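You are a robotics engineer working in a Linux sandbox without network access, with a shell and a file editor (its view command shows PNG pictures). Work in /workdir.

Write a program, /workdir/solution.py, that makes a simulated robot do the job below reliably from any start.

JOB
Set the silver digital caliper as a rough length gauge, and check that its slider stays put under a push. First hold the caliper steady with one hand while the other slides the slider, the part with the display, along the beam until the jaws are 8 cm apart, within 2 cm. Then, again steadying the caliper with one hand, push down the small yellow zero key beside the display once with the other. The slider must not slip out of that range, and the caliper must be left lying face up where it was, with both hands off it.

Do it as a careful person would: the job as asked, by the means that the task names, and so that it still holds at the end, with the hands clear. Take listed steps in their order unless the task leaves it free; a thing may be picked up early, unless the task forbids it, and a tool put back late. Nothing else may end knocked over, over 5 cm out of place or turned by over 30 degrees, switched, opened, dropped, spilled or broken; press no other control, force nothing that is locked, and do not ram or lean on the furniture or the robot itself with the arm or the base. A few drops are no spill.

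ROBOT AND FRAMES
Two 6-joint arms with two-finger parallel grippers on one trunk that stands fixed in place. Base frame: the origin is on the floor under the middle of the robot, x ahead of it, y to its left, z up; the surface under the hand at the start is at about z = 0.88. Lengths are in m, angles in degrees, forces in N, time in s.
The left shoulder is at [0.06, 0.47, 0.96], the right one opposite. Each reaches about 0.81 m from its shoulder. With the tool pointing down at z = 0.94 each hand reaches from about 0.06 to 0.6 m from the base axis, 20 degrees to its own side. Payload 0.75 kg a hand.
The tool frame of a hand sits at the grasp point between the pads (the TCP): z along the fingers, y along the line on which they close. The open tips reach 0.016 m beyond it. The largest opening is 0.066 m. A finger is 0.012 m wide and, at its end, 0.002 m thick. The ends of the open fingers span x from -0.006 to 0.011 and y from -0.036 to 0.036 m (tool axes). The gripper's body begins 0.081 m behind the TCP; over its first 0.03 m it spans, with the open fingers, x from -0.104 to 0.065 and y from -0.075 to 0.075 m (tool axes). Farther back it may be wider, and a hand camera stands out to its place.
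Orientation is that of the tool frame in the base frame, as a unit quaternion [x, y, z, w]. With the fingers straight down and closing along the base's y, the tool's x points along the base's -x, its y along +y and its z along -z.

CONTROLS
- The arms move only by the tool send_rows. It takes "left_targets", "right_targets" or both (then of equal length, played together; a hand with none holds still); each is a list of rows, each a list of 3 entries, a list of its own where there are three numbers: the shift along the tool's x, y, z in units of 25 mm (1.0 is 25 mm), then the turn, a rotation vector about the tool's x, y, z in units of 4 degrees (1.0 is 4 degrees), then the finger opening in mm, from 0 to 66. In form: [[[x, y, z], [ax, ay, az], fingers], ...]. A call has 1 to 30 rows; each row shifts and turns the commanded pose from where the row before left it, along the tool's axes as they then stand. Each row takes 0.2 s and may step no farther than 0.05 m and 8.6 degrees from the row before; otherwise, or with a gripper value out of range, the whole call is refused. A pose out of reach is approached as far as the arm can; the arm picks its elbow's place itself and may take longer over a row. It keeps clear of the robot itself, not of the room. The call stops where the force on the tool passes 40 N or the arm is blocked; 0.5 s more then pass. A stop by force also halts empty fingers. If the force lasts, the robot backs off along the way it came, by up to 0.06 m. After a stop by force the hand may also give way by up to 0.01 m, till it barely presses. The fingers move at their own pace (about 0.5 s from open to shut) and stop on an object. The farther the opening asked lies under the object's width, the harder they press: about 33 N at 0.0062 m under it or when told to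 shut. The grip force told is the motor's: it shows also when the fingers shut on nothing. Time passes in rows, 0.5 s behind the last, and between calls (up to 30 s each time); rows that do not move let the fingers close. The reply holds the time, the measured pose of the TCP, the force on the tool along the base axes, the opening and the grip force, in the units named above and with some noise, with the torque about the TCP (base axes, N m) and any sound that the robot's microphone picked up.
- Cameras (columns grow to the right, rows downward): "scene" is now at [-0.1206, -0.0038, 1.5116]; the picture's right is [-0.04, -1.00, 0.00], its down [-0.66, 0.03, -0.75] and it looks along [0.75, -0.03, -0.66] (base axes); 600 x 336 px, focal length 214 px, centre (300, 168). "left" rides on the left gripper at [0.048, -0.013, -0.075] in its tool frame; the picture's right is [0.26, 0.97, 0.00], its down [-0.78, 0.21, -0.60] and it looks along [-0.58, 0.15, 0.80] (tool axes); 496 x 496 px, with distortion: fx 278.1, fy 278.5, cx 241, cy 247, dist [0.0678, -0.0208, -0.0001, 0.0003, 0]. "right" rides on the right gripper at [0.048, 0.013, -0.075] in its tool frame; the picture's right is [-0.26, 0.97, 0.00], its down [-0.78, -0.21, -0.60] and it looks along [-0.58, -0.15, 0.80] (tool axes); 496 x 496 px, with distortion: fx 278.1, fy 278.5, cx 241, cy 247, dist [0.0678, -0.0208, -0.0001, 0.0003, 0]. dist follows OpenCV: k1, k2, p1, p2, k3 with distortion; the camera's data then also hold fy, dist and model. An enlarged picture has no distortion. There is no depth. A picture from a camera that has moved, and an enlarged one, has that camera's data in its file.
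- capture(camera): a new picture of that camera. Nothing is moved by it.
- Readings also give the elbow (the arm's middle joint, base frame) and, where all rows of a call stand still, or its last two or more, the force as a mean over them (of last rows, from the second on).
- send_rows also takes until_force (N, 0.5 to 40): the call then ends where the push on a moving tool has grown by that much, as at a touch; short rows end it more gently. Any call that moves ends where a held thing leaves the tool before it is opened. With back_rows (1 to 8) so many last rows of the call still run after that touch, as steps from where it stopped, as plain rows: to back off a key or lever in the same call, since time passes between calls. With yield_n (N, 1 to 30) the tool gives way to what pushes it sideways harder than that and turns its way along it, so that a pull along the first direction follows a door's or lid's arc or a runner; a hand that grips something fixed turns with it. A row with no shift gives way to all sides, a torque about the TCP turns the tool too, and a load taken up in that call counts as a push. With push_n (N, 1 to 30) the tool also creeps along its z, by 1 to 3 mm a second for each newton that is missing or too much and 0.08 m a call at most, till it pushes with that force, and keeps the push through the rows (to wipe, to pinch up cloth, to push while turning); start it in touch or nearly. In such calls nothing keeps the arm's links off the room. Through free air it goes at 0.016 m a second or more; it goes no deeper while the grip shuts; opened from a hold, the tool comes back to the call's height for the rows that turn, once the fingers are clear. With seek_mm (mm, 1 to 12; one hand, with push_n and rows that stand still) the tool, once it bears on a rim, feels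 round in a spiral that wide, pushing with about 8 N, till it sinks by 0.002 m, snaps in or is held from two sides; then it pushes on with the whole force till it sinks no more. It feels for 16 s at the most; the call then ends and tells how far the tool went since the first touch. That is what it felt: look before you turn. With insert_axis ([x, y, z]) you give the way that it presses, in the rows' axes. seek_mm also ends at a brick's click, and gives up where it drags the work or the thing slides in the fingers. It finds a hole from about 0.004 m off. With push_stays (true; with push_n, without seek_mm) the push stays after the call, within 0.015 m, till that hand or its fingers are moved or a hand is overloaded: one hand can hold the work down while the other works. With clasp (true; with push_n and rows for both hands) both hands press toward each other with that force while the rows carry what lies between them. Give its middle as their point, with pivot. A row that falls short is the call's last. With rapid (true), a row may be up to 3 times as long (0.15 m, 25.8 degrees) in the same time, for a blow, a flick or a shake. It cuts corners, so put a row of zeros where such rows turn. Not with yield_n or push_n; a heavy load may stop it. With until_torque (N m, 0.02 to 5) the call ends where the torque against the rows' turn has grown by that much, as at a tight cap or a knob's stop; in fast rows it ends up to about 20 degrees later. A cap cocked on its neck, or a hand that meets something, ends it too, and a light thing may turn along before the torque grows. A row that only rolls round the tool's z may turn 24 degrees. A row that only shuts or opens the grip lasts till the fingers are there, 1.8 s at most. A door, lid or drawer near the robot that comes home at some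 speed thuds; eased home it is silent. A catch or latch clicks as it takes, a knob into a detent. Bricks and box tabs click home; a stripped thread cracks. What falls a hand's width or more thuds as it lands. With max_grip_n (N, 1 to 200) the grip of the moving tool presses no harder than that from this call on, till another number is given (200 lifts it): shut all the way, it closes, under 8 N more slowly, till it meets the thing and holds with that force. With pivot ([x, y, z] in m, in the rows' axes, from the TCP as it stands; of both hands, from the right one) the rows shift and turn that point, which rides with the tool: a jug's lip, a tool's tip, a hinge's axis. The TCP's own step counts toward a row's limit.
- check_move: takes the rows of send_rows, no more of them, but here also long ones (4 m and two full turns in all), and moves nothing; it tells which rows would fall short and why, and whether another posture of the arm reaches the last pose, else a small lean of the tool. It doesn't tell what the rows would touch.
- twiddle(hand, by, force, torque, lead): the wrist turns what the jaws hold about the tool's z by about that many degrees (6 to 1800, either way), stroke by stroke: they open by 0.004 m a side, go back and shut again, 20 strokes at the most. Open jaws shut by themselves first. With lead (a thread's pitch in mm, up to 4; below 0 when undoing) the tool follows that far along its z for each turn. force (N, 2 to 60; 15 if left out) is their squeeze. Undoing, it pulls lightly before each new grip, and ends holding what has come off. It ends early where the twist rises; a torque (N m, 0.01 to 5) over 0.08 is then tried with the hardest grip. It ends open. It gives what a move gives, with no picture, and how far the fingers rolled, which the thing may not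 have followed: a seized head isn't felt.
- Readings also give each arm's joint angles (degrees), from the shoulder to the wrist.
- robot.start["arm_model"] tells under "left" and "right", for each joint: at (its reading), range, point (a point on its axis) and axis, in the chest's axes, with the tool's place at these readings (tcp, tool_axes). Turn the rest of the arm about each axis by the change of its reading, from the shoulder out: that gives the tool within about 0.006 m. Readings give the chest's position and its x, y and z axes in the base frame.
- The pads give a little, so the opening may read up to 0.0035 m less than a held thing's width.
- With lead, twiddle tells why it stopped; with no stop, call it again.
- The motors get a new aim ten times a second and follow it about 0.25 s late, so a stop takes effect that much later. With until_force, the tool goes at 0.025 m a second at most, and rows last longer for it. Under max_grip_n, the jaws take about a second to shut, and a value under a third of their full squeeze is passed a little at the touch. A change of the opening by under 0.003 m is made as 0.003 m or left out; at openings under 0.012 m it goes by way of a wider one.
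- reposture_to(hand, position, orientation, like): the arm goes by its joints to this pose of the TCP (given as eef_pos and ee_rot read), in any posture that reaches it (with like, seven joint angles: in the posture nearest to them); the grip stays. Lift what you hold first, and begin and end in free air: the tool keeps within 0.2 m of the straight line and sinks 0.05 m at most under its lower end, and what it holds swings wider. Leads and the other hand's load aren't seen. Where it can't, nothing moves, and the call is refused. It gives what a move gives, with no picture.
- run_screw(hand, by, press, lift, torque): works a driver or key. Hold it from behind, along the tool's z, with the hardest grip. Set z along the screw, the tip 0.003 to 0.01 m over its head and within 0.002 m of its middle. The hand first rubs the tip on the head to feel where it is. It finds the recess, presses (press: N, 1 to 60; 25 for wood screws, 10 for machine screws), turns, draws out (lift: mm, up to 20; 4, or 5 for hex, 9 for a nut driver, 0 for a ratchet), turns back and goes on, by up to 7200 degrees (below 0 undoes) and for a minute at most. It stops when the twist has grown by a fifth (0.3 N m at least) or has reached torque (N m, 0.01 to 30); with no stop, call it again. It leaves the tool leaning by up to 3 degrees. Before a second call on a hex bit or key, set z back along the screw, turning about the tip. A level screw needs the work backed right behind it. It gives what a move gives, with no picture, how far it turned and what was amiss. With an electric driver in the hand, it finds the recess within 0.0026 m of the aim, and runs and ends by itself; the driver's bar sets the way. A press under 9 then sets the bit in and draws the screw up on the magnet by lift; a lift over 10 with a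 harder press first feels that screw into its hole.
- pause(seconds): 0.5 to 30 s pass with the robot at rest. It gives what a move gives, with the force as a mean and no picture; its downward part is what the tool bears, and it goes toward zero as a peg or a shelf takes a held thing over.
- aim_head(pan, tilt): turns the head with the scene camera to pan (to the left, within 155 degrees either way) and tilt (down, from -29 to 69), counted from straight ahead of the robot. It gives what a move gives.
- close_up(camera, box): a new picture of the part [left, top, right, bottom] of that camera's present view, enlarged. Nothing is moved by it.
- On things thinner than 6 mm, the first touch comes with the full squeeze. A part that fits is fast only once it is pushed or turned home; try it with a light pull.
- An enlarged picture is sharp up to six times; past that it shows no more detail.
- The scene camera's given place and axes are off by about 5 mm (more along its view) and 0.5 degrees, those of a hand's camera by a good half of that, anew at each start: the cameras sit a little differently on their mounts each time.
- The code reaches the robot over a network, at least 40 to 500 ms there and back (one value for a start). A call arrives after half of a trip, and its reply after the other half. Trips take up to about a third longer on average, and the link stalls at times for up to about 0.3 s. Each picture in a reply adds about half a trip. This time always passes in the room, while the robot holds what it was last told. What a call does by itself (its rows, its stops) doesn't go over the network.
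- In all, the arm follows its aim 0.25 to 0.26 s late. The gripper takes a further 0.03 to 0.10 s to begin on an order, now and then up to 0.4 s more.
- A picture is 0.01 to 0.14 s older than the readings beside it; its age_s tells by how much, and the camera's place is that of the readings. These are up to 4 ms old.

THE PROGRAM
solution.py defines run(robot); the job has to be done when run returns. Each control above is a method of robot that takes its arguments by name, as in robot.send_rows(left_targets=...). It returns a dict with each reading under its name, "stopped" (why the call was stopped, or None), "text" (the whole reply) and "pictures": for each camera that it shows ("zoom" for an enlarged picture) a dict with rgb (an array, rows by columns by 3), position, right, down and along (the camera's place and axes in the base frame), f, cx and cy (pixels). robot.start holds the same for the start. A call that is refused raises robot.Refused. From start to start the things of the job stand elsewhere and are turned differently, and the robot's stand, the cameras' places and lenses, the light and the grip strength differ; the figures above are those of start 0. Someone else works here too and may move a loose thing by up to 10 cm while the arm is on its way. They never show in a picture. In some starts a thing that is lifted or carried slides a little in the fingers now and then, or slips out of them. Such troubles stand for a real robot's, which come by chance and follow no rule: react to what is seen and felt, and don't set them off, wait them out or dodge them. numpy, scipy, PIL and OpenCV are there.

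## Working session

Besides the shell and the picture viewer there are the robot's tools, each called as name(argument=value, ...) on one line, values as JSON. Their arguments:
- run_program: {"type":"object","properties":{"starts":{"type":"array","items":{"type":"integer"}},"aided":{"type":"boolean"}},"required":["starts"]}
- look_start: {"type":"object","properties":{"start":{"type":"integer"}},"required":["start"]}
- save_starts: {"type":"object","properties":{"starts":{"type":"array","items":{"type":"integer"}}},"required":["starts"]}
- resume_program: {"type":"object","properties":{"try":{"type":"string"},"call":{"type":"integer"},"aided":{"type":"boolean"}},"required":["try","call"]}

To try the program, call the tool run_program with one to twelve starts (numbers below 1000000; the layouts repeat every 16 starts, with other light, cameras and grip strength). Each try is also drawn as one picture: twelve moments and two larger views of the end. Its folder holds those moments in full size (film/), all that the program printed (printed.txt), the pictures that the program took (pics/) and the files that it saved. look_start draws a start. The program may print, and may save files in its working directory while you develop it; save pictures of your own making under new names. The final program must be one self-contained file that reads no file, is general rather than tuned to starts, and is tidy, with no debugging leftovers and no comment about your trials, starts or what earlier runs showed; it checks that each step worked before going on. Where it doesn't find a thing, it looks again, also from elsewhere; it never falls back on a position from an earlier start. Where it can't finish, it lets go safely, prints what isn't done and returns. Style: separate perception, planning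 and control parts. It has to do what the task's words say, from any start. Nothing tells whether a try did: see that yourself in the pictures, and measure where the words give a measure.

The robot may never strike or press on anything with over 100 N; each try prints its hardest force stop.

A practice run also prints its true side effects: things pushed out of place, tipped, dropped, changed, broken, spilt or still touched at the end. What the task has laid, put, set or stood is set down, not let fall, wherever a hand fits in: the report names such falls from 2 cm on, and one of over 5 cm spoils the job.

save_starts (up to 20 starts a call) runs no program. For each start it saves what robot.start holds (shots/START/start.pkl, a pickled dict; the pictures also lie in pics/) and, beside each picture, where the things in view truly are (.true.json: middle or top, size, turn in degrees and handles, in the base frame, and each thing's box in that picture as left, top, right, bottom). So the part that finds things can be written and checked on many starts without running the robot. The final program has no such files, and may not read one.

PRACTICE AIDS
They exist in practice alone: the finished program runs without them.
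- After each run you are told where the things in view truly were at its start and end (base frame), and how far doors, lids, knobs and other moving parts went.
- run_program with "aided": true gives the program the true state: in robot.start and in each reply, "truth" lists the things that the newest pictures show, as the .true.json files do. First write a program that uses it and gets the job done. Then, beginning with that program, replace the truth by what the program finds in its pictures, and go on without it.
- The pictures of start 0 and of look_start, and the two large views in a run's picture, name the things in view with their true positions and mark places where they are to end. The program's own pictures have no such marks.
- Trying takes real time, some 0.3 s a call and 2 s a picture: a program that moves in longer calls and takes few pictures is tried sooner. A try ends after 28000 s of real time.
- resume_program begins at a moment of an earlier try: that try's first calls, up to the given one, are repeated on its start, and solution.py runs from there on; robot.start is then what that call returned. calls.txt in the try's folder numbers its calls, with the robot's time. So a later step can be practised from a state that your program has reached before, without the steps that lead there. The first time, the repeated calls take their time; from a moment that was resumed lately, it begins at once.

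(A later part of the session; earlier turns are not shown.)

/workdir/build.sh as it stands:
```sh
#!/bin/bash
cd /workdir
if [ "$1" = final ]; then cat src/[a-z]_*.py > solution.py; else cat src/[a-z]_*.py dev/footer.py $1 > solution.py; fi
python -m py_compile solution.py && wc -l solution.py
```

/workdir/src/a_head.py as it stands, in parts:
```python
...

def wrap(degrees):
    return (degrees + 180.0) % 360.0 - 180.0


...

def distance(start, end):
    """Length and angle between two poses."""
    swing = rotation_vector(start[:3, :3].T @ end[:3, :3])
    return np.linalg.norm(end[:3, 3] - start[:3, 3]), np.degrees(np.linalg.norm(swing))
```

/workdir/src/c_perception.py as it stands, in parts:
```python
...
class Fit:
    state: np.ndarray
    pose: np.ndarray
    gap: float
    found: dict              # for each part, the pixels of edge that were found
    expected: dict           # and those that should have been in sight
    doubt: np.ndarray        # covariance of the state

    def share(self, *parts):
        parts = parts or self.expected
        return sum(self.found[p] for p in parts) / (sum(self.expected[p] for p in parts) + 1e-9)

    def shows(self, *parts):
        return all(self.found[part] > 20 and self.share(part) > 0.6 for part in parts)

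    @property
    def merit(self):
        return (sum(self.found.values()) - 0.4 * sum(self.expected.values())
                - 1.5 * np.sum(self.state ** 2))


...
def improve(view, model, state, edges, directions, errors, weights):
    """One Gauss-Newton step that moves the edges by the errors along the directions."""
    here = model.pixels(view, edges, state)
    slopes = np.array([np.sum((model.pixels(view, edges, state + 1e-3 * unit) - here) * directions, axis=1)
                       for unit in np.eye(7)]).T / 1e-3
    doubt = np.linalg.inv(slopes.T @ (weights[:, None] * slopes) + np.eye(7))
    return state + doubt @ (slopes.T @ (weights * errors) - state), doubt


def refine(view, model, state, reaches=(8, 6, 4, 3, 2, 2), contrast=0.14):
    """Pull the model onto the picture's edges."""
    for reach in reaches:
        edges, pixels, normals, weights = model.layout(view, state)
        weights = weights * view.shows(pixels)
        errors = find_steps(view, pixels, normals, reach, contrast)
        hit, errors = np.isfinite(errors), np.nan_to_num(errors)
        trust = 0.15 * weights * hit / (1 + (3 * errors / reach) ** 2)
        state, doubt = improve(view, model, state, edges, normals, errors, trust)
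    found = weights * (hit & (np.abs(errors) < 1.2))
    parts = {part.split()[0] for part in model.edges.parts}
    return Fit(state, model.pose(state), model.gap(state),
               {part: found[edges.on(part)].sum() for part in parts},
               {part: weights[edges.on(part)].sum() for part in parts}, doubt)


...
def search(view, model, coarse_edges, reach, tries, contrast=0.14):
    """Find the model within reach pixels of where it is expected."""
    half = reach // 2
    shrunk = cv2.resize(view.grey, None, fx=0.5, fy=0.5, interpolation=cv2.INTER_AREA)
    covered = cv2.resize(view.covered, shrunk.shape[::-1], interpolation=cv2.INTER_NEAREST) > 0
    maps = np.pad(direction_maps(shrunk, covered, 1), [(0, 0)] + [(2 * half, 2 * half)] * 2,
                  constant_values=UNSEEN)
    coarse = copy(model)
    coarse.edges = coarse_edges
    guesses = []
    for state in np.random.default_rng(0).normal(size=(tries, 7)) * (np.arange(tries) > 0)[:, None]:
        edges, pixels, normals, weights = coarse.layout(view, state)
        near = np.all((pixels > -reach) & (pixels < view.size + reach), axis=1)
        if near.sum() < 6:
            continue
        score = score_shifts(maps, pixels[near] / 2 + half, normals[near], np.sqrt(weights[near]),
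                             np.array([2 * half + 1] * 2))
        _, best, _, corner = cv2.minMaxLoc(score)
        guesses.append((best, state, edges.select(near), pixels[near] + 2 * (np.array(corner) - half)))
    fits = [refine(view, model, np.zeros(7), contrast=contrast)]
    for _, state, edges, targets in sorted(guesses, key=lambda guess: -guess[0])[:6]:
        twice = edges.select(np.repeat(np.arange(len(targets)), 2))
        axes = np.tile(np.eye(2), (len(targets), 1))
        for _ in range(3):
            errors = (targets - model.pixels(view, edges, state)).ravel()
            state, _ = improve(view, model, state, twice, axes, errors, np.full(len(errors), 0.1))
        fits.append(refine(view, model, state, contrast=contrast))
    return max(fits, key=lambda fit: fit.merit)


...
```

```bash
cd /workdir && cat src/f_job.py dev/footer.py dev/sum.py
```

```text
# ============================================================================= job

WORK_AREA = (0.15, -0.4, 0.66, 0.4)
HEAD_VIEWS = ((0, 50), (25, 45), (-25, 45), (0, 62))      # pan and tilt
LEAST_SIGHT = 90                                          # pixels of edge
GRIP_OPENING = 36 * MM
BENCH_TOUCH, SLIDER_PUSH = 3.0, 2.0                       # N
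PUSH_STEP = 14 * MM
TRIM_LIMITS = np.array([[-5, -4, -5], [6, 4, -2]]) * MM   # they keep the tips down on the beam
KEY_TRIES = ((6.0, 0.0), (8.0, -1.5 * MM), (10.0, 1.5 * MM))    # force, and shift across the beam
ATTEMPTS = 5


def likely_gaps(gap, step):
    """The given gap, then others from the nearest to the farthest."""
    return [gap, *sorted(np.arange(0.0, GAP + 2 * GAP_TOLERANCE, step), key=lambda other: abs(other - gap))]


class Job:
    def __init__(self, robot):
        self.body = Body(robot)
        self.arms = {hand: Arm(self.body, hand) for hand in HANDS}
        self.caliper = self.holding = self.working = None
        self.cameras_measured = self.key_pressed = False

    @property
    def holder(self):
        return self.arms[self.holding.hand] if self.holding else None

    @property
    def worker(self):
        return self.arms[self.working.hand]

    @property
    def gap_is_set(self):
        return bool(self.caliper) and abs(self.caliper.gap - GAP) < GAP_TOLERANCE

    # ---- looking

    def measure_camera(self, arm):
        """Find how a hand's camera sits, by the open fingers in its picture."""
        for roll in (0, 40, -40):
            arm.move(rest_pose(arm.hand) @ make_pose(turn("z", roll)), FAST)
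            view = View(self.body.picture(arm.hand), arm.mount, channel=np.max)
            fit = fit_fingers(view, np.eye(4), arm.width)
            if fit:
                arm.mount = np.linalg.inv(fit.pose) @ view.pose
                return
        raise JobError(f"the {arm.hand} camera does not show its fingers")

    def head_look(self, overview, guess):
        """The caliper as the head camera sees it near a guess, or None."""
        corners = guess.at([[u, v, 0.0] for u in (-0.04, BEAM_LENGTH + 0.03) for v in (-0.07, 0.04)])
        reply = self.body.call("close_up", camera="scene", box=overview.box_around(corners))
        view = View(reply["pictures"]["zoom"], balls=np.concatenate([arm.balls for arm in self.arms.values()]))
        fit = fit_from_head(view, guess)
        if fit.share() > 0.7 and fit.shows("head", "slider"):
            return Caliper.lying(*fit.pose[:2, 3], heading(fit.pose), fit.gap)
        return None

    def find_caliper(self):
        for pan, tilt in HEAD_VIEWS:
            self.body.call("aim_head", pan=pan, tilt=tilt)
            overview = View(self.body.picture("scene"))
            for gap in likely_gaps(self.caliper.gap if self.caliper else 0.0, 20 * MM):
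                for guess in scan_bench(overview, WORK_AREA, gap):
                    caliper = self.head_look(overview, guess)
                    if caliper:
                        self.caliper = caliper
                        return
        raise JobError("no caliper is to be seen")

    def hand_view(self, arm):
        other = self.worker if arm is self.holder else self.holder
        view = View(self.body.picture(arm.hand), arm.tool @ arm.mount, other.balls)
        view.cover_fingers(arm.tool, arm.width)
        return view

    def take_in(self, arm, fit):
        self.caliper = self.caliper.with_gap(fit.gap)
        arm.correct(self.caliper.pose @ np.linalg.inv(fit.pose) @ arm.tool)

    def glance(self, arm, doubt, parts=(), gap_doubt=0.5 * MM):
        """Measure where a hand is against the caliper, if its camera shows enough of that."""
        view = self.hand_view(arm)
        in_sight = pixels_in_sight(view, self.caliper)
        if in_sight < LEAST_SIGHT:
            return False
        fit = fit_from_hand(view, self.caliper, arm.tool, doubt, gap_doubt)
        seen = fit.share() > 0.55 and fit.shows(*parts) and sum(fit.found.values()) > 0.45 * in_sight
        if seen:
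            self.take_in(arm, fit)
        return seen

    def hand_look(self, arm, doubt, parts=()):
        if not (self.glance(arm, doubt, parts) or self.glance(arm, doubt, parts)):
            raise JobError(f"the {arm.hand} camera does not show the caliper where it was")

    def measure_gap(self, doubt=NEAR):
        """Look at both jaws from above with the working hand."""
        arm = self.worker
        for survey_range in SURVEY_RANGES:
            arm.move(survey_pose(self.caliper, self.working.attitude, survey_range), FAST)
            arm.set_fingers(OPEN)
            view = self.hand_view(arm)
            for gap in likely_gaps(self.caliper.gap, 10 * MM):
                fit = fit_from_hand(view, self.caliper.with_gap(gap), arm.tool, doubt, 4 * MM)
                if fit.shows("head", "slider"):
                    self.take_in(arm, fit)
                    return
        raise JobError(f"the {arm.hand} camera does not show the caliper's jaws")

    def check_hold(self):
        if abs(self.holder.width - BEAM_WIDTH) > 4.5 * MM:
            raise JobError("the beam is not between the holding fingers")

    def check_gap(self):
        if not self.gap_is_set:
            raise JobError(f"the jaws are {self.caliper.gap / MM:.0f} mm apart")

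    # ---- the steps

    def take_hold(self):
        """Pinch the beam's tail, with the fingertips on the bench."""
        arm, attitude = self.holder, self.holding.attitude
        for height, pace, doubt in zip(GRIP_HOVERS, (FAST, SLOW, SLOW), (ROUGH, NEAR, NEAR)):
            arm.move(tool_over(self.caliper, attitude, GRIP_SPOT, height), pace)
            self.hand_look(arm, doubt, ("beam", "tail"))
            arm.opening = GRIP_OPENING
        arm.move(tool_over(self.caliper, attitude, GRIP_SPOT), GENTLE, -BENCH_TOUCH * UP)
        self.hand_look(arm, NEAR, ("beam", "tail"))
        if np.linalg.norm(self.caliper.spot_of(arm.tip) - GRIP_SPOT) > 7 * MM:
            raise JobError("the holding fingers did not come down beside the beam")
        arm.set_fingers(0.0)
        self.check_hold()
        planned = self.caliper
        self.caliper = self.head_look(View(self.body.picture("scene")), planned) or planned
        length, angle = distance(planned.pose, self.caliper.pose)
        if length > 20 * MM or angle > 6:
            raise JobError("the caliper has been moved")

    def hover_over(self, spot):
        """Bring the working hand's shut fingers down to just over a spot."""
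        arm, attitude = self.worker, self.working.attitude
        arm.move(tool_over(self.caliper, attitude, spot, WORK_HOVERS[0]))
        arm.set_fingers(OPEN)
        self.hand_look(arm, NEAR)
        arm.set_fingers(0.0)
        arm.move(tool_over(self.caliper, attitude, spot, WORK_HOVERS[1]))
        self.glance(arm, CLOSE)

    def push_slider(self):
        """Run the fingertips along the beam against the slider's foot, as long as it follows."""
        arm, attitude, forward = self.worker, self.working.attitude, self.caliper.pose[:3, 0]
        start = PUSH_SPOT + along_beam(max(self.caliper.gap - RUN_UP, -LEAST_RUN_UP))
        self.hover_over(start)
        arm.move(tool_over(self.caliper, attitude, start, 1 * MM))
        self.glance(arm, CLOSE)
        trim, ahead = np.clip(0.0, *TRIM_LIMITS), 0.0
        steps = int(np.ceil((GAP - self.caliper.gap) / PUSH_STEP)) + 1
        for gap in np.linspace(self.caliper.gap + 2 * MM, GAP, steps):
            self.check_hold()
            wanted = PUSH_SPOT + along_beam(gap)
            arm.move(tool_over(self.caliper.with_gap(gap), attitude, wanted + trim), force=SLIDER_PUSH * forward)
            self.caliper = self.caliper.with_gap(max(self.caliper.gap, self.caliper.spot_of(arm.tip)[0] - ahead))
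            self.glance(arm, CLOSE, gap_doubt=5 * MM)
            tip = self.caliper.spot_of(arm.tip)
            ahead = tip[0] - self.caliper.gap
            climbed, stuck = ahead > 6 * MM or tip[2] > 5 * MM, gap - tip[0] > 12 * MM
            if climbed or stuck:
                break
            trim = np.clip(trim + 0.5 * (wanted - tip), *TRIM_LIMITS)
        arm.move(make_pose(position=-6 * MM * forward + 10 * MM * UP) @ arm.tool)
        arm.rise(30 * MM)

    def set_gap(self):
        self.measure_gap(ROUGH)
        for _ in range(3):
            if self.caliper.gap < GAP - GAP_TOLERANCE / 2:
                self.push_slider()
                self.measure_gap()
        self.check_gap()

    def press_key(self):
        """Press the zero key; try again only if it has not clicked."""
        arm = self.worker
        for force, shift in KEY_TRIES:
            spot = KEY_SPOT + [0.0, shift, 0.0]
            self.hover_over(spot + along_beam(self.caliper.gap))
            self.check_hold()
            key, clicks = spot + along_beam(self.caliper.gap), self.body.clicks
            try:
                arm.move(tool_over(self.caliper, self.working.attitude, key, -1 * MM), GENTLE, -force * UP)
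                arm.rise(WORK_HOVERS[0])
            finally:
                self.key_pressed = self.body.clicks > clicks
            if self.key_pressed:
                return
        raise JobError("the zero key does not click")

    def let_go(self):
        """Take both hands off the caliper and to rest, the holding one last."""
        for arm in sorted(self.arms.values(), key=lambda arm: arm is self.holder):
            for _ in range(3):
                try:
                    if arm is self.holder and not arm.opening:
                        arm.set_fingers(GRIP_OPENING)
                    arm.rest()
                    break
                except JobError as error:
                    print(f"While letting go, {error}.")

    def attempt(self):
        """Do what is left of the job, from the arms at rest to the arms at rest."""
        if not self.cameras_measured:
            for arm in self.arms.values():
                self.measure_camera(arm)
            self.cameras_measured = True
        self.find_caliper()
        if not self.key_pressed:
            self.holding, self.working = plan_stances(self.caliper)
            self.take_hold()
            self.set_gap()
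            self.press_key()
            self.measure_gap()
            self.check_gap()
            self.let_go()
            self.find_caliper()
        self.check_gap()

    def do(self):
        for _ in range(ATTEMPTS):
            try:
                self.attempt()
                print(f"Done: the zero key is pressed and the jaws stay {self.caliper.gap / MM:.0f} mm apart.")
                return
            except JobError as error:
                print(f"Letting go, because {error}.")
                self.let_go()
        print("Not done:", "the check of the gap after the press." if self.key_pressed else
              "pressing the zero key." if self.gap_is_set else "setting the gap and pressing the zero key.")


def run(robot):
    Job(robot).do()


# ---------------------------------------------------------------- development only
import pickle as _pk
np.set_printoptions(suppress=True, precision=1, linewidth=220)
_log = open("dev.log", "w")
_J = {}
_n = [0]
_calls = []
def _say(*a): print(*a, file=_log, flush=True)
def _truth(r):
    for t in r.get("truth", []) or []:
        _J[t["name"]] = t
    return " ".join(f"{t['name'].split()[1]}={t['now']*1e3:.1f}" for t in r.get("truth", []) or [] if t["name"].startswith("caliper") and "now" in t)
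def _overlay(view, fit, name, edges=None):
    sc = 1.0
    im = np.ascontiguousarray(view.rgb[..., ::-1].astype("u1"))
    cs, _ = cv2.findContours(view.covered, cv2.RETR_LIST, cv2.CHAIN_APPROX_SIMPLE)
    cv2.drawContours(im, cs, -1, (255, 128, 0), 1)
    m = CaliperModel(FINE_EDGES, fit.pose, np.zeros(3), 0, 0, fit.gap)
    e, px, n, w = m.layout(view, np.zeros(7)); sh = view.shows(px); err = find_steps(view, px, n, 2, .14)
    for p, s, r in zip(px, sh, err):
        if s: cv2.circle(im, tuple(int(v) for v in np.round(p * 16)), 12, (0, 255, 0) if abs(r) < 1.2 else (0, 0, 255), -1, cv2.LINE_AA, 4)
    k = view.project(transform(fit.pose, ZERO_KEY + [fit.gap, 0, 0]))
    cv2.drawMarker(im, tuple(int(v) for v in np.clip(np.round(k), -999, 999)), (0, 255, 255), cv2.MARKER_CROSS, 8)
    cv2.putText(im, name, (4, 14), 0, .45, (0, 255, 255))
    cv2.imwrite(f"ov_{name}.jpg", im)
def _fmt(f): return " ".join(f"{p[0]}{f.found[p]:.0f}/{f.expected[p]:.0f}" for p in sorted(f.found))
def _wrap_fit(fn, tag):
    def g(view, caliper, *a, **k):
        fit = fn(view, caliper, *a, **k); _n[0] += 1
        _overlay(view, fit, f"{_n[0]:02d}{tag}")
        extra = ""
        if tag == "hand":
            tool = a[0]; tip = tool[:3, 3] + lowest_tip(tool[:3, :3])
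            extra = f"tip {transform(np.linalg.inv(fit.pose), tip) * 1e3} was {transform(np.linalg.inv(caliper.pose), tip) * 1e3}"
        else:
            extra = f"at {transform(fit.pose, [.11, -.012, 0]) * 1e3} yaw {heading(fit.pose):.1f}"
        _say(f"  LOOK{_n[0]:02d} {tag} {_fmt(fit)} st {fit.state} gap {fit.gap * 1e3:.1f} {extra} {_J.get('last', '')}")
        _pk.dump((dict(pose=view.pose, balls=view.balls), caliper.pose, caliper.gap, [vars(x) if isinstance(x, Doubt) else x for x in a], k, fit.pose, fit.gap, _J.get("call"), _J.get("w")), open(f"fit_{_n[0]:02d}.pkl", "wb"))
        return fit
    return g
fit_from_hand = _wrap_fit(fit_from_hand, "hand"); fit_from_head = _wrap_fit(fit_from_head, "head")
_move = Arm.move
def _mv(self, goal, pace=SLOW, force=None):
    try: return _move(self, goal, pace, force)
    finally:
        job = _J["job"]; c = job.caliper
        R = np.eye(3) if c is None else c.pose[:3, :3].T
        tip = self.tip * 1e3 if c is None else transform(np.linalg.inv(c.pose), self.tip) * 1e3
        r = self.body.readings
        _say(f"{r['time']:.0f}s c{_J.get('call')} {self.hand[0]} tip {tip} err {R @ (self.tool[:3, 3] - goal[:3, 3]) * 1e3} {distance(self.tool, goal)[1]:.1f} F {R @ r[self.hand + '_contact_force']} w {self.width * 1e3:.1f}", "" if force is None else f"push {np.linalg.norm(force):.1f}", r["stopped"] or "")
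Arm.move = _mv
def _wrap_step(name):
    fn = getattr(Job, name)
    def g(self, *a, **k):
        _say("==", name); return fn(self, *a, **k)
    setattr(Job, name, g)
for _name in ("take_hold", "measure_gap", "push_slider", "press_key", "let_go", "find_caliper"):
    if hasattr(Job, _name): _wrap_step(_name)
_plan = plan_stances
def plan_stances(c):
    h, w = _plan(c)
    eul = lambda R: np.round(Rotation.from_matrix(R @ turn("x", 180)).as_euler("ZYX", degrees=True))
    _say("PLAN", h.hand, eul(h.attitude), f"{h.cost:.1f}", eul(w.attitude), f"{w.cost:.1f}")
    return h, w
_init = Job.__init__
def _ini(self, robot): _J["job"] = self; _init(self, robot)
Job.__init__ = _ini
class _Spy:
    def __init__(s, r): s._r = r; s.start = r.start; s.Refused = r.Refused; s.keys = set(r.start); _J["call"] = 0
    def __getattr__(s, name):
        def g(**k):
            out = getattr(s._r, name)(**k); _J["call"] += 1
            if "truth" in out:
                _J["last"] = _truth(out)
                for t in out["truth"] or []:
                    p = t.get("centre")
                    if t["name"] != "digital caliper": continue
                    o = _J.setdefault("pos", {}).setdefault(t["name"], (p, t.get("yaw")))
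                    if np.linalg.norm(np.subtract(o[0], p)) > .003: _say("  MOVED", _J["call"], t["name"], o, p, t.get("yaw")); _J["pos"][t["name"]] = (p, t.get("yaw"))
            if "left_width" in out: _J["w"] = (out["left_width"], out["right_width"])
            for line in out["text"].splitlines():
                if any(w in line.lower() for w in ("sound", "heard", "click", "thud", "short", "reach")): _say("  TEXT", line[:200])
            _calls.append((name, k, {a: b for a, b in out.items() if a != "pictures"}))
            return out
        return g
_run = run
def run(robot):
    try: _run(_Spy(robot))
    except Exception as e:
        import traceback; traceback.print_exc(file=_log); _log.flush(); print("CRASH", repr(e)[:200])
    finally: _pk.dump(_calls, open("calls.pkl", "wb"))
import sys,re,glob,pickle,numpy as np
for d in sorted(glob.glob(f'/workdir/runs/{sys.argv[1]}*')):
    try: L=open(d+'/dev.log').read().splitlines(); M=[l for l in L if 'MOVED' in l]; L=[l for l in L if 'MOVED' not in l]; [print(l) for l in M]
    except FileNotFoundError: continue
    print('##',d.split('/')[-1],' | '.join(l for l in L if l.startswith('PLAN')), ' '.join(l.split()[1][:4] for l in L if l.startswith('==')))
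    st=None; push=[]; worst=(9,''); 
    for i,l in enumerate(L):
        if l.startswith('=='): st=l.split()[1]
        if 'MOVED' in l and 'caliper' in l: print('  ',l.strip()[:150])
        if 'LOOK' in l:
            m=re.findall(r'([bhst])(\d+)/(\d+)',l); sh=sum(int(a[1]) for a in m)/max(1,sum(int(a[2]) for a in m))
            if sh<worst[0]: worst=(sh,l.strip()[:110])
            if st=='push_slider' and 'push' in L[i-1]:
                t=[float(x) for x in re.search(r'tip \[([^\]]*)\]',l).group(1).split()]; g=float(re.search(r'gap (\S+)',l).group(1))
                push.append(f'{t[0]-g:.0f}/{t[1]:.0f}/{t[2]:.1f}')
        if st=='push_slider' and 'push 2' in l and 'LOOK' not in L[i+1]: push.append('('+'/'.join(re.search(r'tip \[([^\]]*)\]',l).group(1).split()[1:])+')')
        if st=='press_key' and 'push' in l and 'LOOK' not in l and '==' not in l: print('   press',re.search(r'err \[[^\]]*\]',l).group(0))
    print('   push',' '.join(push)); print('   worst %.2f'%worst[0],worst[1])
    c=pickle.load(open(d+'/calls.pkl','rb'))
    F=max(np.linalg.norm(r[h+'_contact_force']) for n,k,r in c if 'left_width' in r for h in('left','right'))
    print('   maxF %.0f'%F,'heard',[r['heard'] for n,k,r in c if r.get('heard')],'stopped',[r['stopped'] for n,k,r in c if r.get('stopped')])
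```

```bash
cd /workdir && cp -r src src_bak3 && python - <<'E'
import re
p='src/a_head.py'; s=open(p).read()
s=s[:s.index('def wrap(')]+s[s.index('def distance('):]
open(p,'w').write(s)
p='src/c_perception.py'; s=open(p).read()
s=s.replace("    doubt: np.ndarray        # covariance of the state\n","")
s=s.replace("""    doubt = np.linalg.inv(slopes.T @ (weights[:, None] * slopes) + np.eye(7))
    return state + doubt @ (slopes.T @ (weights * errors) - state), doubt
""","""    stiffness = slopes.T @ (weights[:, None] * slopes) + np.eye(7)
    return state + np.linalg.solve(stiffness, slopes.T @ (weights * errors) - state)
""")
s=s.replace("state, doubt = improve(","state = improve(").replace("state, _ = improve(","state = improve(")
s=s.replace("for part in parts}, doubt)","for part in parts})")
open(p,'w').write(s)
E
./build.sh final; python -m pyflakes solution.py 2>&1 | head; python - <<'E'
import ast,re
s=open('/workdir/solution.py').read()
t=ast.parse(s)
names=set()
for n in ast.walk(t):
    if isinstance(n,(ast.FunctionDef,ast.ClassDef)): names.add(n.name)
for n in t.body:
    if isinstance(n,ast.Assign):
        for x in ast.walk(n.targets[0]):
            if isinstance(x,ast.Name): names.add(x.id)
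    if isinstance(n,(ast.Import,ast.ImportFrom)):
        for a in n.names: names.add(a.asname or a.name)
print([n for n in names if len(re.findall(r'\b'+re.escape(n)+r'\b',s))<2])
print(max(len(l) for l in s.splitlines()))
E
./build.sh; ls runs | tail -8; cat runs/017*/printed.txt | tail; ls dev
```

```text
1051 solution.py
python3.13: No module named pyflakes
['run']
113
1144 solution.py
015_start19
015_start20
015_start22
016_start18
016_start20
016_start23
016_start30
017_start24
Done: the zero key is pressed and the jaws stay 80 mm apart.
__pycache__
ba.pkl
ba.py
footer.py
ik.py
kin.py
lib.py
mont.py
replay.py
src_ctx2
sum.py
t_fingers.py
t_hand.py
t_lag.py
t_lag2.py
t_lag3.py
t_mount.py
t_mount2.py
t_plan.py
t_plan2.py
t_scan.py
t_sight.py
t_sight2.py
vis.py
x_press.py
```

run_program(starts=[25,26,27,28,29,31,32,33], aided=true)

```text
start 25: the program ran to its end; ended at 115 s after 65 calls; force stops 0; side effects: none; picture: runs/018_start25/film.png
truly, at the start (base frame, m): digital caliper middle [0.359, -0.079, 0.884], turned -74.0 degrees; caliper slider middle [0.349, -0.002, 0.889], slid to -0.0 (shut 0.0, open 0.15); caliper zero key middle [0.341, -0.008, 0.896], slid to -0.0 (shut 0.0, open 0.001); caliper power key middle [0.335, 0.011, 0.897], slid to -0.0 (shut 0.0, open 0.001); caliper lock screw middle [0.366, 0.011, 0.886], turned to 0.0 degrees (shut 0.0, open 180.0); steel block middle [0.595, 0.26, 0.89], turned -90.0 degrees
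truly, at the end (base frame, m): digital caliper middle [0.359, -0.08, 0.885], turned -75.0 degrees; caliper slider middle [0.37, -0.081, 0.888], slid to 0.0801 (shut 0.0, open 0.15); caliper zero key middle [0.362, -0.086, 0.896], slid to -0.0 (shut 0.0, open 0.001); caliper power key middle [0.356, -0.067, 0.896], slid to -0.0 (shut 0.0, open 0.001); caliper lock screw middle [0.388, -0.067, 0.885], turned to 0.0 degrees (shut 0.0, open 180.0); aluminium block middle [0.59, 0.345, 0.895], turned -90.0 degrees; steel block middle [0.595, 0.26, 0.89], turned -90.0 degrees; vise knob middle [0.62, 0.459, 0.913], turned to -0.0 degrees (shut 0.0, open 360.0)
truly, parts that move: caliper slider slides from 0 (shut) to 150 (open) mm: -0 at the start, -0 to 80.1 on the way, 80.1 at the end; caliper zero key slides from 0 (shut) to 1 (open) mm: -0 at the start, -0 to 1 on the way, -0 at the end; caliper power key slides from 0 (shut) to 1 (open) mm: -0 at the start, -0 to -0 on the way, -0 at the end; caliper lock screw turns from 0 (shut) to 180 (open) degrees: 0 at the start, 0 to 0 on the way, 0 at the end; vise knob turns from 0 (shut) to 360 (open) degrees: -0 at the start, -0 to -0 on the way, -0 at the end; short bolt's clamp plate slides from 0 (shut) to 66 (open) mm: 11 at the start, 11 to 11 on the way, 11 at the end; long bolt's clamp plate slides from 0 (shut) to 76 (open) mm: 31.5 at the start, 31.5 to 31.5 on the way, 31.5 at the end; grinder switch turns from -12 (shut) to 12 (open) degrees: -12 at the start, -12 to -12 on the way, -12 at the end
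Done: the zero key is pressed and the jaws stay 80 mm apart.

start 26: the program ran to its end; ended at 127 s after 65 calls; force stops 0; side effects: none; picture: runs/018_start26/film.png
truly, at the start (base frame, m): digital caliper middle [0.415, -0.027, 0.884], turned -88.0 degrees; caliper slider middle [0.422, 0.051, 0.889], slid to -0.0 (shut 0.0, open 0.15); steel block middle [0.595, 0.26, 0.89], turned -90.0 degrees; aluminium block middle [0.59, 0.345, 0.895], turned -90.0 degrees; short clamp bolt middle [0.642, -0.184, 0.891], turned 77.0 degrees; flange nut middle [0.639, -0.2, 0.89], turned 77.0 degrees
truly, at the end (base frame, m): digital caliper middle [0.413, -0.027, 0.885], turned -88.0 degrees; caliper slider middle [0.423, -0.031, 0.888], slid to 0.0812 (shut 0.0, open 0.15); caliper zero key middle [0.414, -0.034, 0.896], slid to -0.0 (shut 0.0, open 0.001); aluminium block middle [0.59, 0.345, 0.895], turned -90.0 degrees; caliper power key middle [0.414, -0.014, 0.896], slid to -0.0 (shut 0.0, open 0.001); steel block middle [0.595, 0.26, 0.89], turned -90.0 degrees; caliper lock screw middle [0.444, -0.022, 0.885], turned to 0.0 degrees (shut 0.0, open 180.0); vise knob middle [0.62, 0.459, 0.913], turned to -0.0 degrees (shut 0.0, open 360.0); flange nut middle [0.639, -0.2, 0.89], turned 77.0 degrees
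truly, parts that move: caliper slider slides from 0 (shut) to 150 (open) mm: -0 at the start, -0 to 81.2 on the way, 81.2 at the end; vise knob turns from 0 (shut) to 360 (open) degrees: -0 at the start, -0 to -0 on the way, -0 at the end; caliper zero key slides from 0 (shut) to 1 (open) mm: -0 at the start, -0 to 1 on the way, -0 at the end; caliper power key slides from 0 (shut) to 1 (open) mm: -0 at the start, -0 to -0 on the way, -0 at the end; short bolt's clamp plate slides from 0 (shut) to 66 (open) mm: 11 at the start, 11 to 11 on the way, 11 at the end; long bolt's clamp plate slides from 0 (shut) to 76 (open) mm: 31.5 at the start, 31.5 to 31.5 on the way, 31.5 at the end; pink grinding wheel turns from 0 (shut) to 360 (open) degrees: -0 at the start, -0 to -0 on the way, -0 at the end; pliers arm turns from 0 (shut) to 28 (open) degrees: 0 at the start, 0 to 0 on the way, 0 at the end
Done: the zero key is pressed and the jaws stay 81 mm apart.

start 27: the program ran to its end; ended at 129 s after 66 calls; force stops 0; side effects: none; picture: runs/018_start27/film.png
truly, at the start (base frame, m): digital caliper middle [0.383, -0.128, 0.884], turned -65.0 degrees; caliper slider middle [0.36, -0.054, 0.889], slid to -0.0 (shut 0.0, open 0.15); caliper zero key middle [0.353, -0.06, 0.896], slid to -0.0 (shut 0.0, open 0.001); caliper power key middle [0.344, -0.042, 0.897], slid to -0.0 (shut 0.0, open 0.001); caliper lock screw middle [0.375, -0.038, 0.886], turned to 0.0 degrees (shut 0.0, open 180.0); steel block middle [0.595, 0.16, 0.89], turned -90.0 degrees; aluminium block middle [0.59, 0.245, 0.895], turned -90.0 degrees
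truly, at the end (base frame, m): digital caliper middle [0.385, -0.129, 0.885], turned -66.0 degrees; caliper slider middle [0.396, -0.127, 0.888], slid to 0.0791 (shut 0.0, open 0.15); caliper zero key middle [0.389, -0.133, 0.896], slid to -0.0 (shut 0.0, open 0.001); caliper power key middle [0.381, -0.115, 0.896], slid to -0.0 (shut 0.0, open 0.001); caliper lock screw middle [0.411, -0.111, 0.885], turned to 0.0 degrees (shut 0.0, open 180.0); aluminium block middle [0.59, 0.245, 0.895], turned -90.0 degrees; vise knob middle [0.62, 0.36, 0.913], turned to -0.0 degrees (shut 0.0, open 360.0); steel block middle [0.595, 0.16, 0.89], turned -90.0 degrees; flange nut middle [0.639, -0.3, 0.89], turned 77.0 degrees; short clamp bolt middle [0.642, -0.284, 0.891], turned 77.0 degrees
truly, parts that move: caliper slider slides from 0 (shut) to 150 (open) mm: -0 at the start, -0 to 79.1 on the way, 79.1 at the end; caliper zero key slides from 0 (shut) to 1 (open) mm: -0 at the start, -0 to 1 on the way, -0 at the end; caliper power key slides from 0 (shut) to 1 (open) mm: -0 at the start, -0 to -0 on the way, -0 at the end; caliper lock screw turns from 0 (shut) to 180 (open) degrees: 0 at the start, 0 to 0 on the way, 0 at the end; vise knob turns from 0 (shut) to 360 (open) degrees: -0 at the start, -0 to -0 on the way, -0 at the end; vise jaw slides from -40 (shut) to 44 (open) mm: -0 at the start, -0 to -0 on the way, -0 at the end; short bolt's clamp plate slides from 0 (shut) to 66 (open) mm: 11 at the start, 11 to 11 on the way, 11 at the end; grinder switch turns from -12 (shut) to 12 (open) degrees: -12 at the start, -12 to -12 on the way, -12 at the end
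Done: the zero key is pressed and the jaws stay 79 mm apart.

start 28: the program ran to its end; ended at 131 s after 65 calls; force stops 0; side effects: none; picture: runs/018_start28/film.png
truly, at the start (base frame, m): digital caliper middle [0.478, -0.069, 0.884], turned -100.0 degrees; caliper slider middle [0.502, 0.005, 0.889], slid to -0.0 (shut 0.0, open 0.15); flange nut middle [0.639, -0.2, 0.89], turned 77.0 degrees; short clamp bolt middle [0.642, -0.184, 0.891], turned 77.0 degrees; short bolt's clamp plate middle [0.66, -0.168, 0.892], slid to 0.011 (shut 0.0, open 0.066); steel block middle [0.595, 0.26, 0.89], turned -90.0 degrees
truly, at the end (base frame, m): digital caliper middle [0.481, -0.069, 0.885], turned -100.0 degrees; caliper slider middle [0.491, -0.075, 0.888], slid to 0.0809 (shut 0.0, open 0.15); caliper zero key middle [0.481, -0.076, 0.896], slid to -0.0 (shut 0.0, open 0.001); aluminium block middle [0.59, 0.345, 0.895], turned -90.0 degrees; caliper power key middle [0.485, -0.056, 0.896], slid to -0.0 (shut 0.0, open 0.001); steel block middle [0.595, 0.26, 0.89], turned -90.0 degrees; caliper lock screw middle [0.512, -0.071, 0.885], turned to 0.0 degrees (shut 0.0, open 180.0); vise knob middle [0.62, 0.46, 0.913], turned to -0.0 degrees (shut 0.0, open 360.0); nylon offcut middle [0.631, -0.258, 0.881], turned -65.0 degrees
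truly, parts that move: caliper slider slides from 0 (shut) to 150 (open) mm: -0 at the start, -0 to 80.9 on the way, 80.9 at the end; short bolt's clamp plate slides from 0 (shut) to 66 (open) mm: 11 at the start, 11 to 11 on the way, 11 at the end; vise knob turns from 0 (shut) to 360 (open) degrees: -0 at the start, -0 to -0 on the way, -0 at the end; caliper zero key slides from 0 (shut) to 1 (open) mm: -0 at the start, -0 to 1 on the way, -0 at the end; caliper power key slides from 0 (shut) to 1 (open) mm: -0 at the start, -0 to -0 on the way, -0 at the end; long bolt's clamp plate slides from 0 (shut) to 76 (open) mm: 31.5 at the start, 31.5 to 31.5 on the way, 31.5 at the end; pink grinding wheel turns from 0 (shut) to 360 (open) degrees: -0 at the start, -0 to -0 on the way, -0 at the end; caliper lock screw turns from 0 (shut) to 180 (open) degrees: 0 at the start, 0 to 0 on the way, 0 at the end
Done: the zero key is pressed and the jaws stay 81 mm apart.

start 29: the program ran to its end; ended at 129 s after 66 calls; force stops 0; side effects: none; picture: runs/018_start29/film.png
truly, at the start (base frame, m): digital caliper middle [0.321, 0.047, 0.884], turned -159.0 degrees; caliper slider middle [0.397, 0.065, 0.889], slid to -0.0 (shut 0.0, open 0.15); caliper zero key middle [0.39, 0.073, 0.896], slid to -0.0 (shut 0.0, open 0.001); caliper power key middle [0.409, 0.08, 0.897], slid to -0.0 (shut 0.0, open 0.001); steel block middle [0.545, 0.16, 0.89], turned -90.0 degrees; aluminium block middle [0.54, 0.245, 0.895], turned -90.0 degrees; grinder switch middle [0.636, -0.025, 0.905], turned to -12.0 degrees (shut -12.0, open 12.0); vise knob middle [0.57, 0.359, 0.913], turned to -0.0 degrees (shut 0.0, open 360.0); short clamp bolt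 middle [0.592, -0.284, 0.891], turned 77.0 degrees; small plastic bag middle [0.656, -0.159, 0.883]; short bolt's clamp plate middle [0.609, -0.269, 0.892], slid to 0.011 (shut 0.0, open 0.066); flange nut middle [0.589, -0.3, 0.89], turned 77.0 degrees
truly, at the end (base frame, m): digital caliper middle [0.32, 0.049, 0.885], turned -159.0 degrees; caliper slider middle [0.322, 0.038, 0.888], slid to 0.0793 (shut 0.0, open 0.15); caliper zero key middle [0.316, 0.046, 0.896], slid to -0.0 (shut 0.0, open 0.001); caliper power key middle [0.335, 0.053, 0.896], slid to -0.0 (shut 0.0, open 0.001); aluminium block middle [0.54, 0.245, 0.895], turned -90.0 degrees; vise knob middle [0.57, 0.359, 0.913], turned to -0.0 degrees (shut 0.0, open 360.0); caliper lock screw middle [0.337, 0.022, 0.885], turned to 0.0 degrees (shut 0.0, open 180.0); flange nut middle [0.589, -0.3, 0.89], turned 77.0 degrees; steel block middle [0.545, 0.16, 0.89], turned -90.0 degrees; short clamp bolt middle [0.592, -0.284, 0.891], turned 77.0 degrees; short bolt's clamp plate middle [0.609, -0.269, 0.892], slid to 0.011 (shut 0.0, open 0.066); drill vise middle [0.57, 0.49, 0.903], turned -90.0 degrees; brass block middle [0.63, 0.255, 0.892], turned -90.0 degrees
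truly, parts that move: caliper slider slides from 0 (shut) to 150 (open) mm: -0 at the start, -0 to 79.3 on the way, 79.3 at the end; caliper zero key slides from 0 (shut) to 1 (open) mm: -0 at the start, -0 to 1 on the way, -0 at the end; caliper power key slides from 0 (shut) to 1 (open) mm: -0 at the start, -0 to -0 on the way, -0 at the end; grinder switch turns from -12 (shut) to 12 (open) degrees: -12 at the start, -12 to -12 on the way, -12 at the end; vise knob turns from 0 (shut) to 360 (open) degrees: -0 at the start, -0 to -0 on the way, -0 at the end; short bolt's clamp plate slides from 0 (shut) to 66 (open) mm: 11 at the start, 11 to 11 on the way, 11 at the end; vise jaw slides from -40 (shut) to 44 (open) mm: -0 at the start, -0 to -0 on the way, -0 at the end; caliper lock screw turns from 0 (shut) to 180 (open) degrees: 0 at the start, 0 to 0 on the way, 0 at the end
Done: the zero key is pressed and the jaws stay 79 mm apart.

start 31: the program ran to its end; ended at 142 s after 67 calls; force stops 0; side effects: none; picture: runs/018_start31/film.png
truly, at the start (base frame, m): digital caliper middle [0.356, 0.089, 0.884], turned -139.0 degrees; caliper slider middle [0.421, 0.131, 0.889], slid to -0.0 (shut 0.0, open 0.15); caliper power key middle [0.428, 0.149, 0.897], slid to -0.0 (shut 0.0, open 0.001); steel block middle [0.595, 0.21, 0.89], turned -90.0 degrees; aluminium block middle [0.59, 0.295, 0.895], turned -90.0 degrees; vise knob middle [0.62, 0.41, 0.913], turned to -0.0 degrees (shut 0.0, open 360.0)
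truly, at the end (base frame, m): digital caliper middle [0.351, 0.094, 0.885], turned -139.0 degrees; caliper slider middle [0.35, 0.08, 0.888], slid to 0.0871 (shut 0.0, open 0.15); caliper zero key middle [0.342, 0.085, 0.896], slid to -0.0 (shut 0.0, open 0.001); caliper power key middle [0.357, 0.098, 0.896], slid to -0.0 (shut 0.0, open 0.001); caliper lock screw middle [0.37, 0.069, 0.885], turned to 0.0 degrees (shut 0.0, open 180.0); aluminium block middle [0.59, 0.295, 0.895], turned -90.0 degrees; steel block middle [0.595, 0.21, 0.89], turned -90.0 degrees; vise knob middle [0.62, 0.41, 0.913], turned to -0.0 degrees (shut 0.0, open 360.0); flange nut middle [0.639, -0.25, 0.89], turned 77.0 degrees
truly, parts that move: caliper slider slides from 0 (shut) to 150 (open) mm: -0 at the start, -0 to 87.2 on the way, 87.1 at the end; caliper power key slides from 0 (shut) to 1 (open) mm: -0 at the start, -0 to -0 on the way, -0 at the end; vise knob turns from 0 (shut) to 360 (open) degrees: -0 at the start, -0 to -0 on the way, -0 at the end; caliper zero key slides from 0 (shut) to 1 (open) mm: -0 at the start, -0 to 1 on the way, -0 at the end; caliper lock screw turns from 0 (shut) to 180 (open) degrees: 0 at the start, 0 to 0 on the way, 0 at the end; short bolt's clamp plate slides from 0 (shut) to 66 (open) mm: 11 at the start, 11 to 11 on the way, 11 at the end; vise jaw slides from -40 (shut) to 44 (open) mm: -0 at the start, -0 to -0 on the way, -0 at the end; pink grinding wheel turns from 0 (shut) to 360 (open) degrees: -0 at the start, -0 to -0 on the way, -0 at the end
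Done: the zero key is pressed and the jaws stay 87 mm apart.

start 32: the program ran to its end; ended at 124 s after 65 calls; force stops 0; side effects: none; picture: runs/018_start32/film.png
truly, at the start (base frame, m): digital caliper middle [0.429, 0.016, 0.884], turned -91.0 degrees; caliper slider middle [0.441, 0.093, 0.889], slid to -0.0 (shut 0.0, open 0.15); caliper zero key middle [0.432, 0.09, 0.896], slid to -0.0 (shut 0.0, open 0.001); steel block middle [0.595, 0.21, 0.89], turned -90.0 degrees; aluminium block middle [0.59, 0.295, 0.895], turned -90.0 degrees
truly, at the end (base frame, m): digital caliper middle [0.433, 0.016, 0.885], turned -92.0 degrees; caliper slider middle [0.443, 0.013, 0.888], slid to 0.0795 (shut 0.0, open 0.15); caliper zero key middle [0.434, 0.01, 0.896], slid to -0.0 (shut 0.0, open 0.001); aluminium block middle [0.59, 0.295, 0.895], turned -90.0 degrees; caliper power key middle [0.435, 0.03, 0.896], slid to -0.0 (shut 0.0, open 0.001); steel block middle [0.595, 0.21, 0.89], turned -90.0 degrees; vise knob middle [0.62, 0.409, 0.913], turned to -0.0 degrees (shut 0.0, open 360.0); caliper lock screw middle [0.464, 0.02, 0.885], turned to 0.0 degrees (shut 0.0, open 180.0); flange nut middle [0.639, -0.25, 0.89], turned 77.0 degrees; short clamp bolt middle [0.642, -0.234, 0.891], turned 77.0 degrees
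truly, parts that move: caliper slider slides from 0 (shut) to 150 (open) mm: -0 at the start, -0 to 79.5 on the way, 79.5 at the end; caliper zero key slides from 0 (shut) to 1 (open) mm: -0 at the start, -0 to 1 on the way, -0 at the end; vise knob turns from 0 (shut) to 360 (open) degrees: -0 at the start, -0 to -0 on the way, -0 at the end; caliper power key slides from 0 (shut) to 1 (open) mm: -0 at the start, -0 to -0 on the way, -0 at the end; short bolt's clamp plate slides from 0 (shut) to 66 (open) mm: 11 at the start, 11 to 11 on the way, 11 at the end; pink grinding wheel turns from 0 (shut) to 360 (open) degrees: -0 at the start, -0 to -0 on the way, -0 at the end; long bolt's clamp plate slides from 0 (shut) to 76 (open) mm: 31.5 at the start, 31.5 to 31.5 on the way, 31.5 at the end; pliers arm turns from 0 (shut) to 28 (open) degrees: 0 at the start, 0 to 0 on the way, 0 at the end
Done: the zero key is pressed and the jaws stay 79 mm apart.

start 33: the program ran to its end; ended at 124 s after 65 calls; force stops 0; side effects: none; picture: runs/018_start33/film.png
truly, at the start (base frame, m): digital caliper middle [0.366, -0.063, 0.884], turned -96.0 degrees; caliper slider middle [0.384, 0.012, 0.889], slid to -0.0 (shut 0.0, open 0.15); caliper zero key middle [0.375, 0.01, 0.896], slid to -0.0 (shut 0.0, open 0.001); caliper power key middle [0.377, 0.03, 0.897], slid to -0.0 (shut 0.0, open 0.001); steel block middle [0.595, 0.16, 0.89], turned -90.0 degrees; aluminium block middle [0.59, 0.245, 0.895], turned -90.0 degrees
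truly, at the end (base frame, m): digital caliper middle [0.369, -0.063, 0.885], turned -99.0 degrees; caliper slider middle [0.379, -0.067, 0.888], slid to 0.0794 (shut 0.0, open 0.15); caliper zero key middle [0.37, -0.069, 0.896], slid to -0.0 (shut 0.0, open 0.001); caliper power key middle [0.373, -0.049, 0.896], slid to -0.0 (shut 0.0, open 0.001); caliper lock screw middle [0.401, -0.063, 0.885], turned to 0.0 degrees (shut 0.0, open 180.0); aluminium block middle [0.59, 0.245, 0.895], turned -90.0 degrees; vise knob middle [0.62, 0.359, 0.913], turned to -0.0 degrees (shut 0.0, open 360.0); steel block middle [0.595, 0.16, 0.89], turned -90.0 degrees; flange nut middle [0.639, -0.3, 0.89], turned 77.0 degrees; short clamp bolt middle [0.642, -0.284, 0.891], turned 77.0 degrees
truly, parts that move: caliper slider slides from 0 (shut) to 150 (open) mm: -0 at the start, -0 to 79.4 on the way, 79.4 at the end; caliper zero key slides from 0 (shut) to 1 (open) mm: -0 at the start, -0 to 1 on the way, -0 at the end; caliper power key slides from 0 (shut) to 1 (open) mm: -0 at the start, -0 to -0 on the way, -0 at the end; vise knob turns from 0 (shut) to 360 (open) degrees: -0 at the start, -0 to -0 on the way, -0 at the end; vise jaw slides from -40 (shut) to 44 (open) mm: -0 at the start, -0 to -0 on the way, -0 at the end; short bolt's clamp plate slides from 0 (shut) to 66 (open) mm: 11 at the start, 11 to 11 on the way, 11 at the end; pink grinding wheel turns from 0 (shut) to 360 (open) degrees: -0 at the start, -0 to -0 on the way, -0 at the end; caliper lock screw turns from 0 (shut) to 180 (open) degrees: 0 at the start, 0 to 0 on the way, 0 at the end
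Done: the zero key is pressed and the jaws stay 79 mm apart.
```

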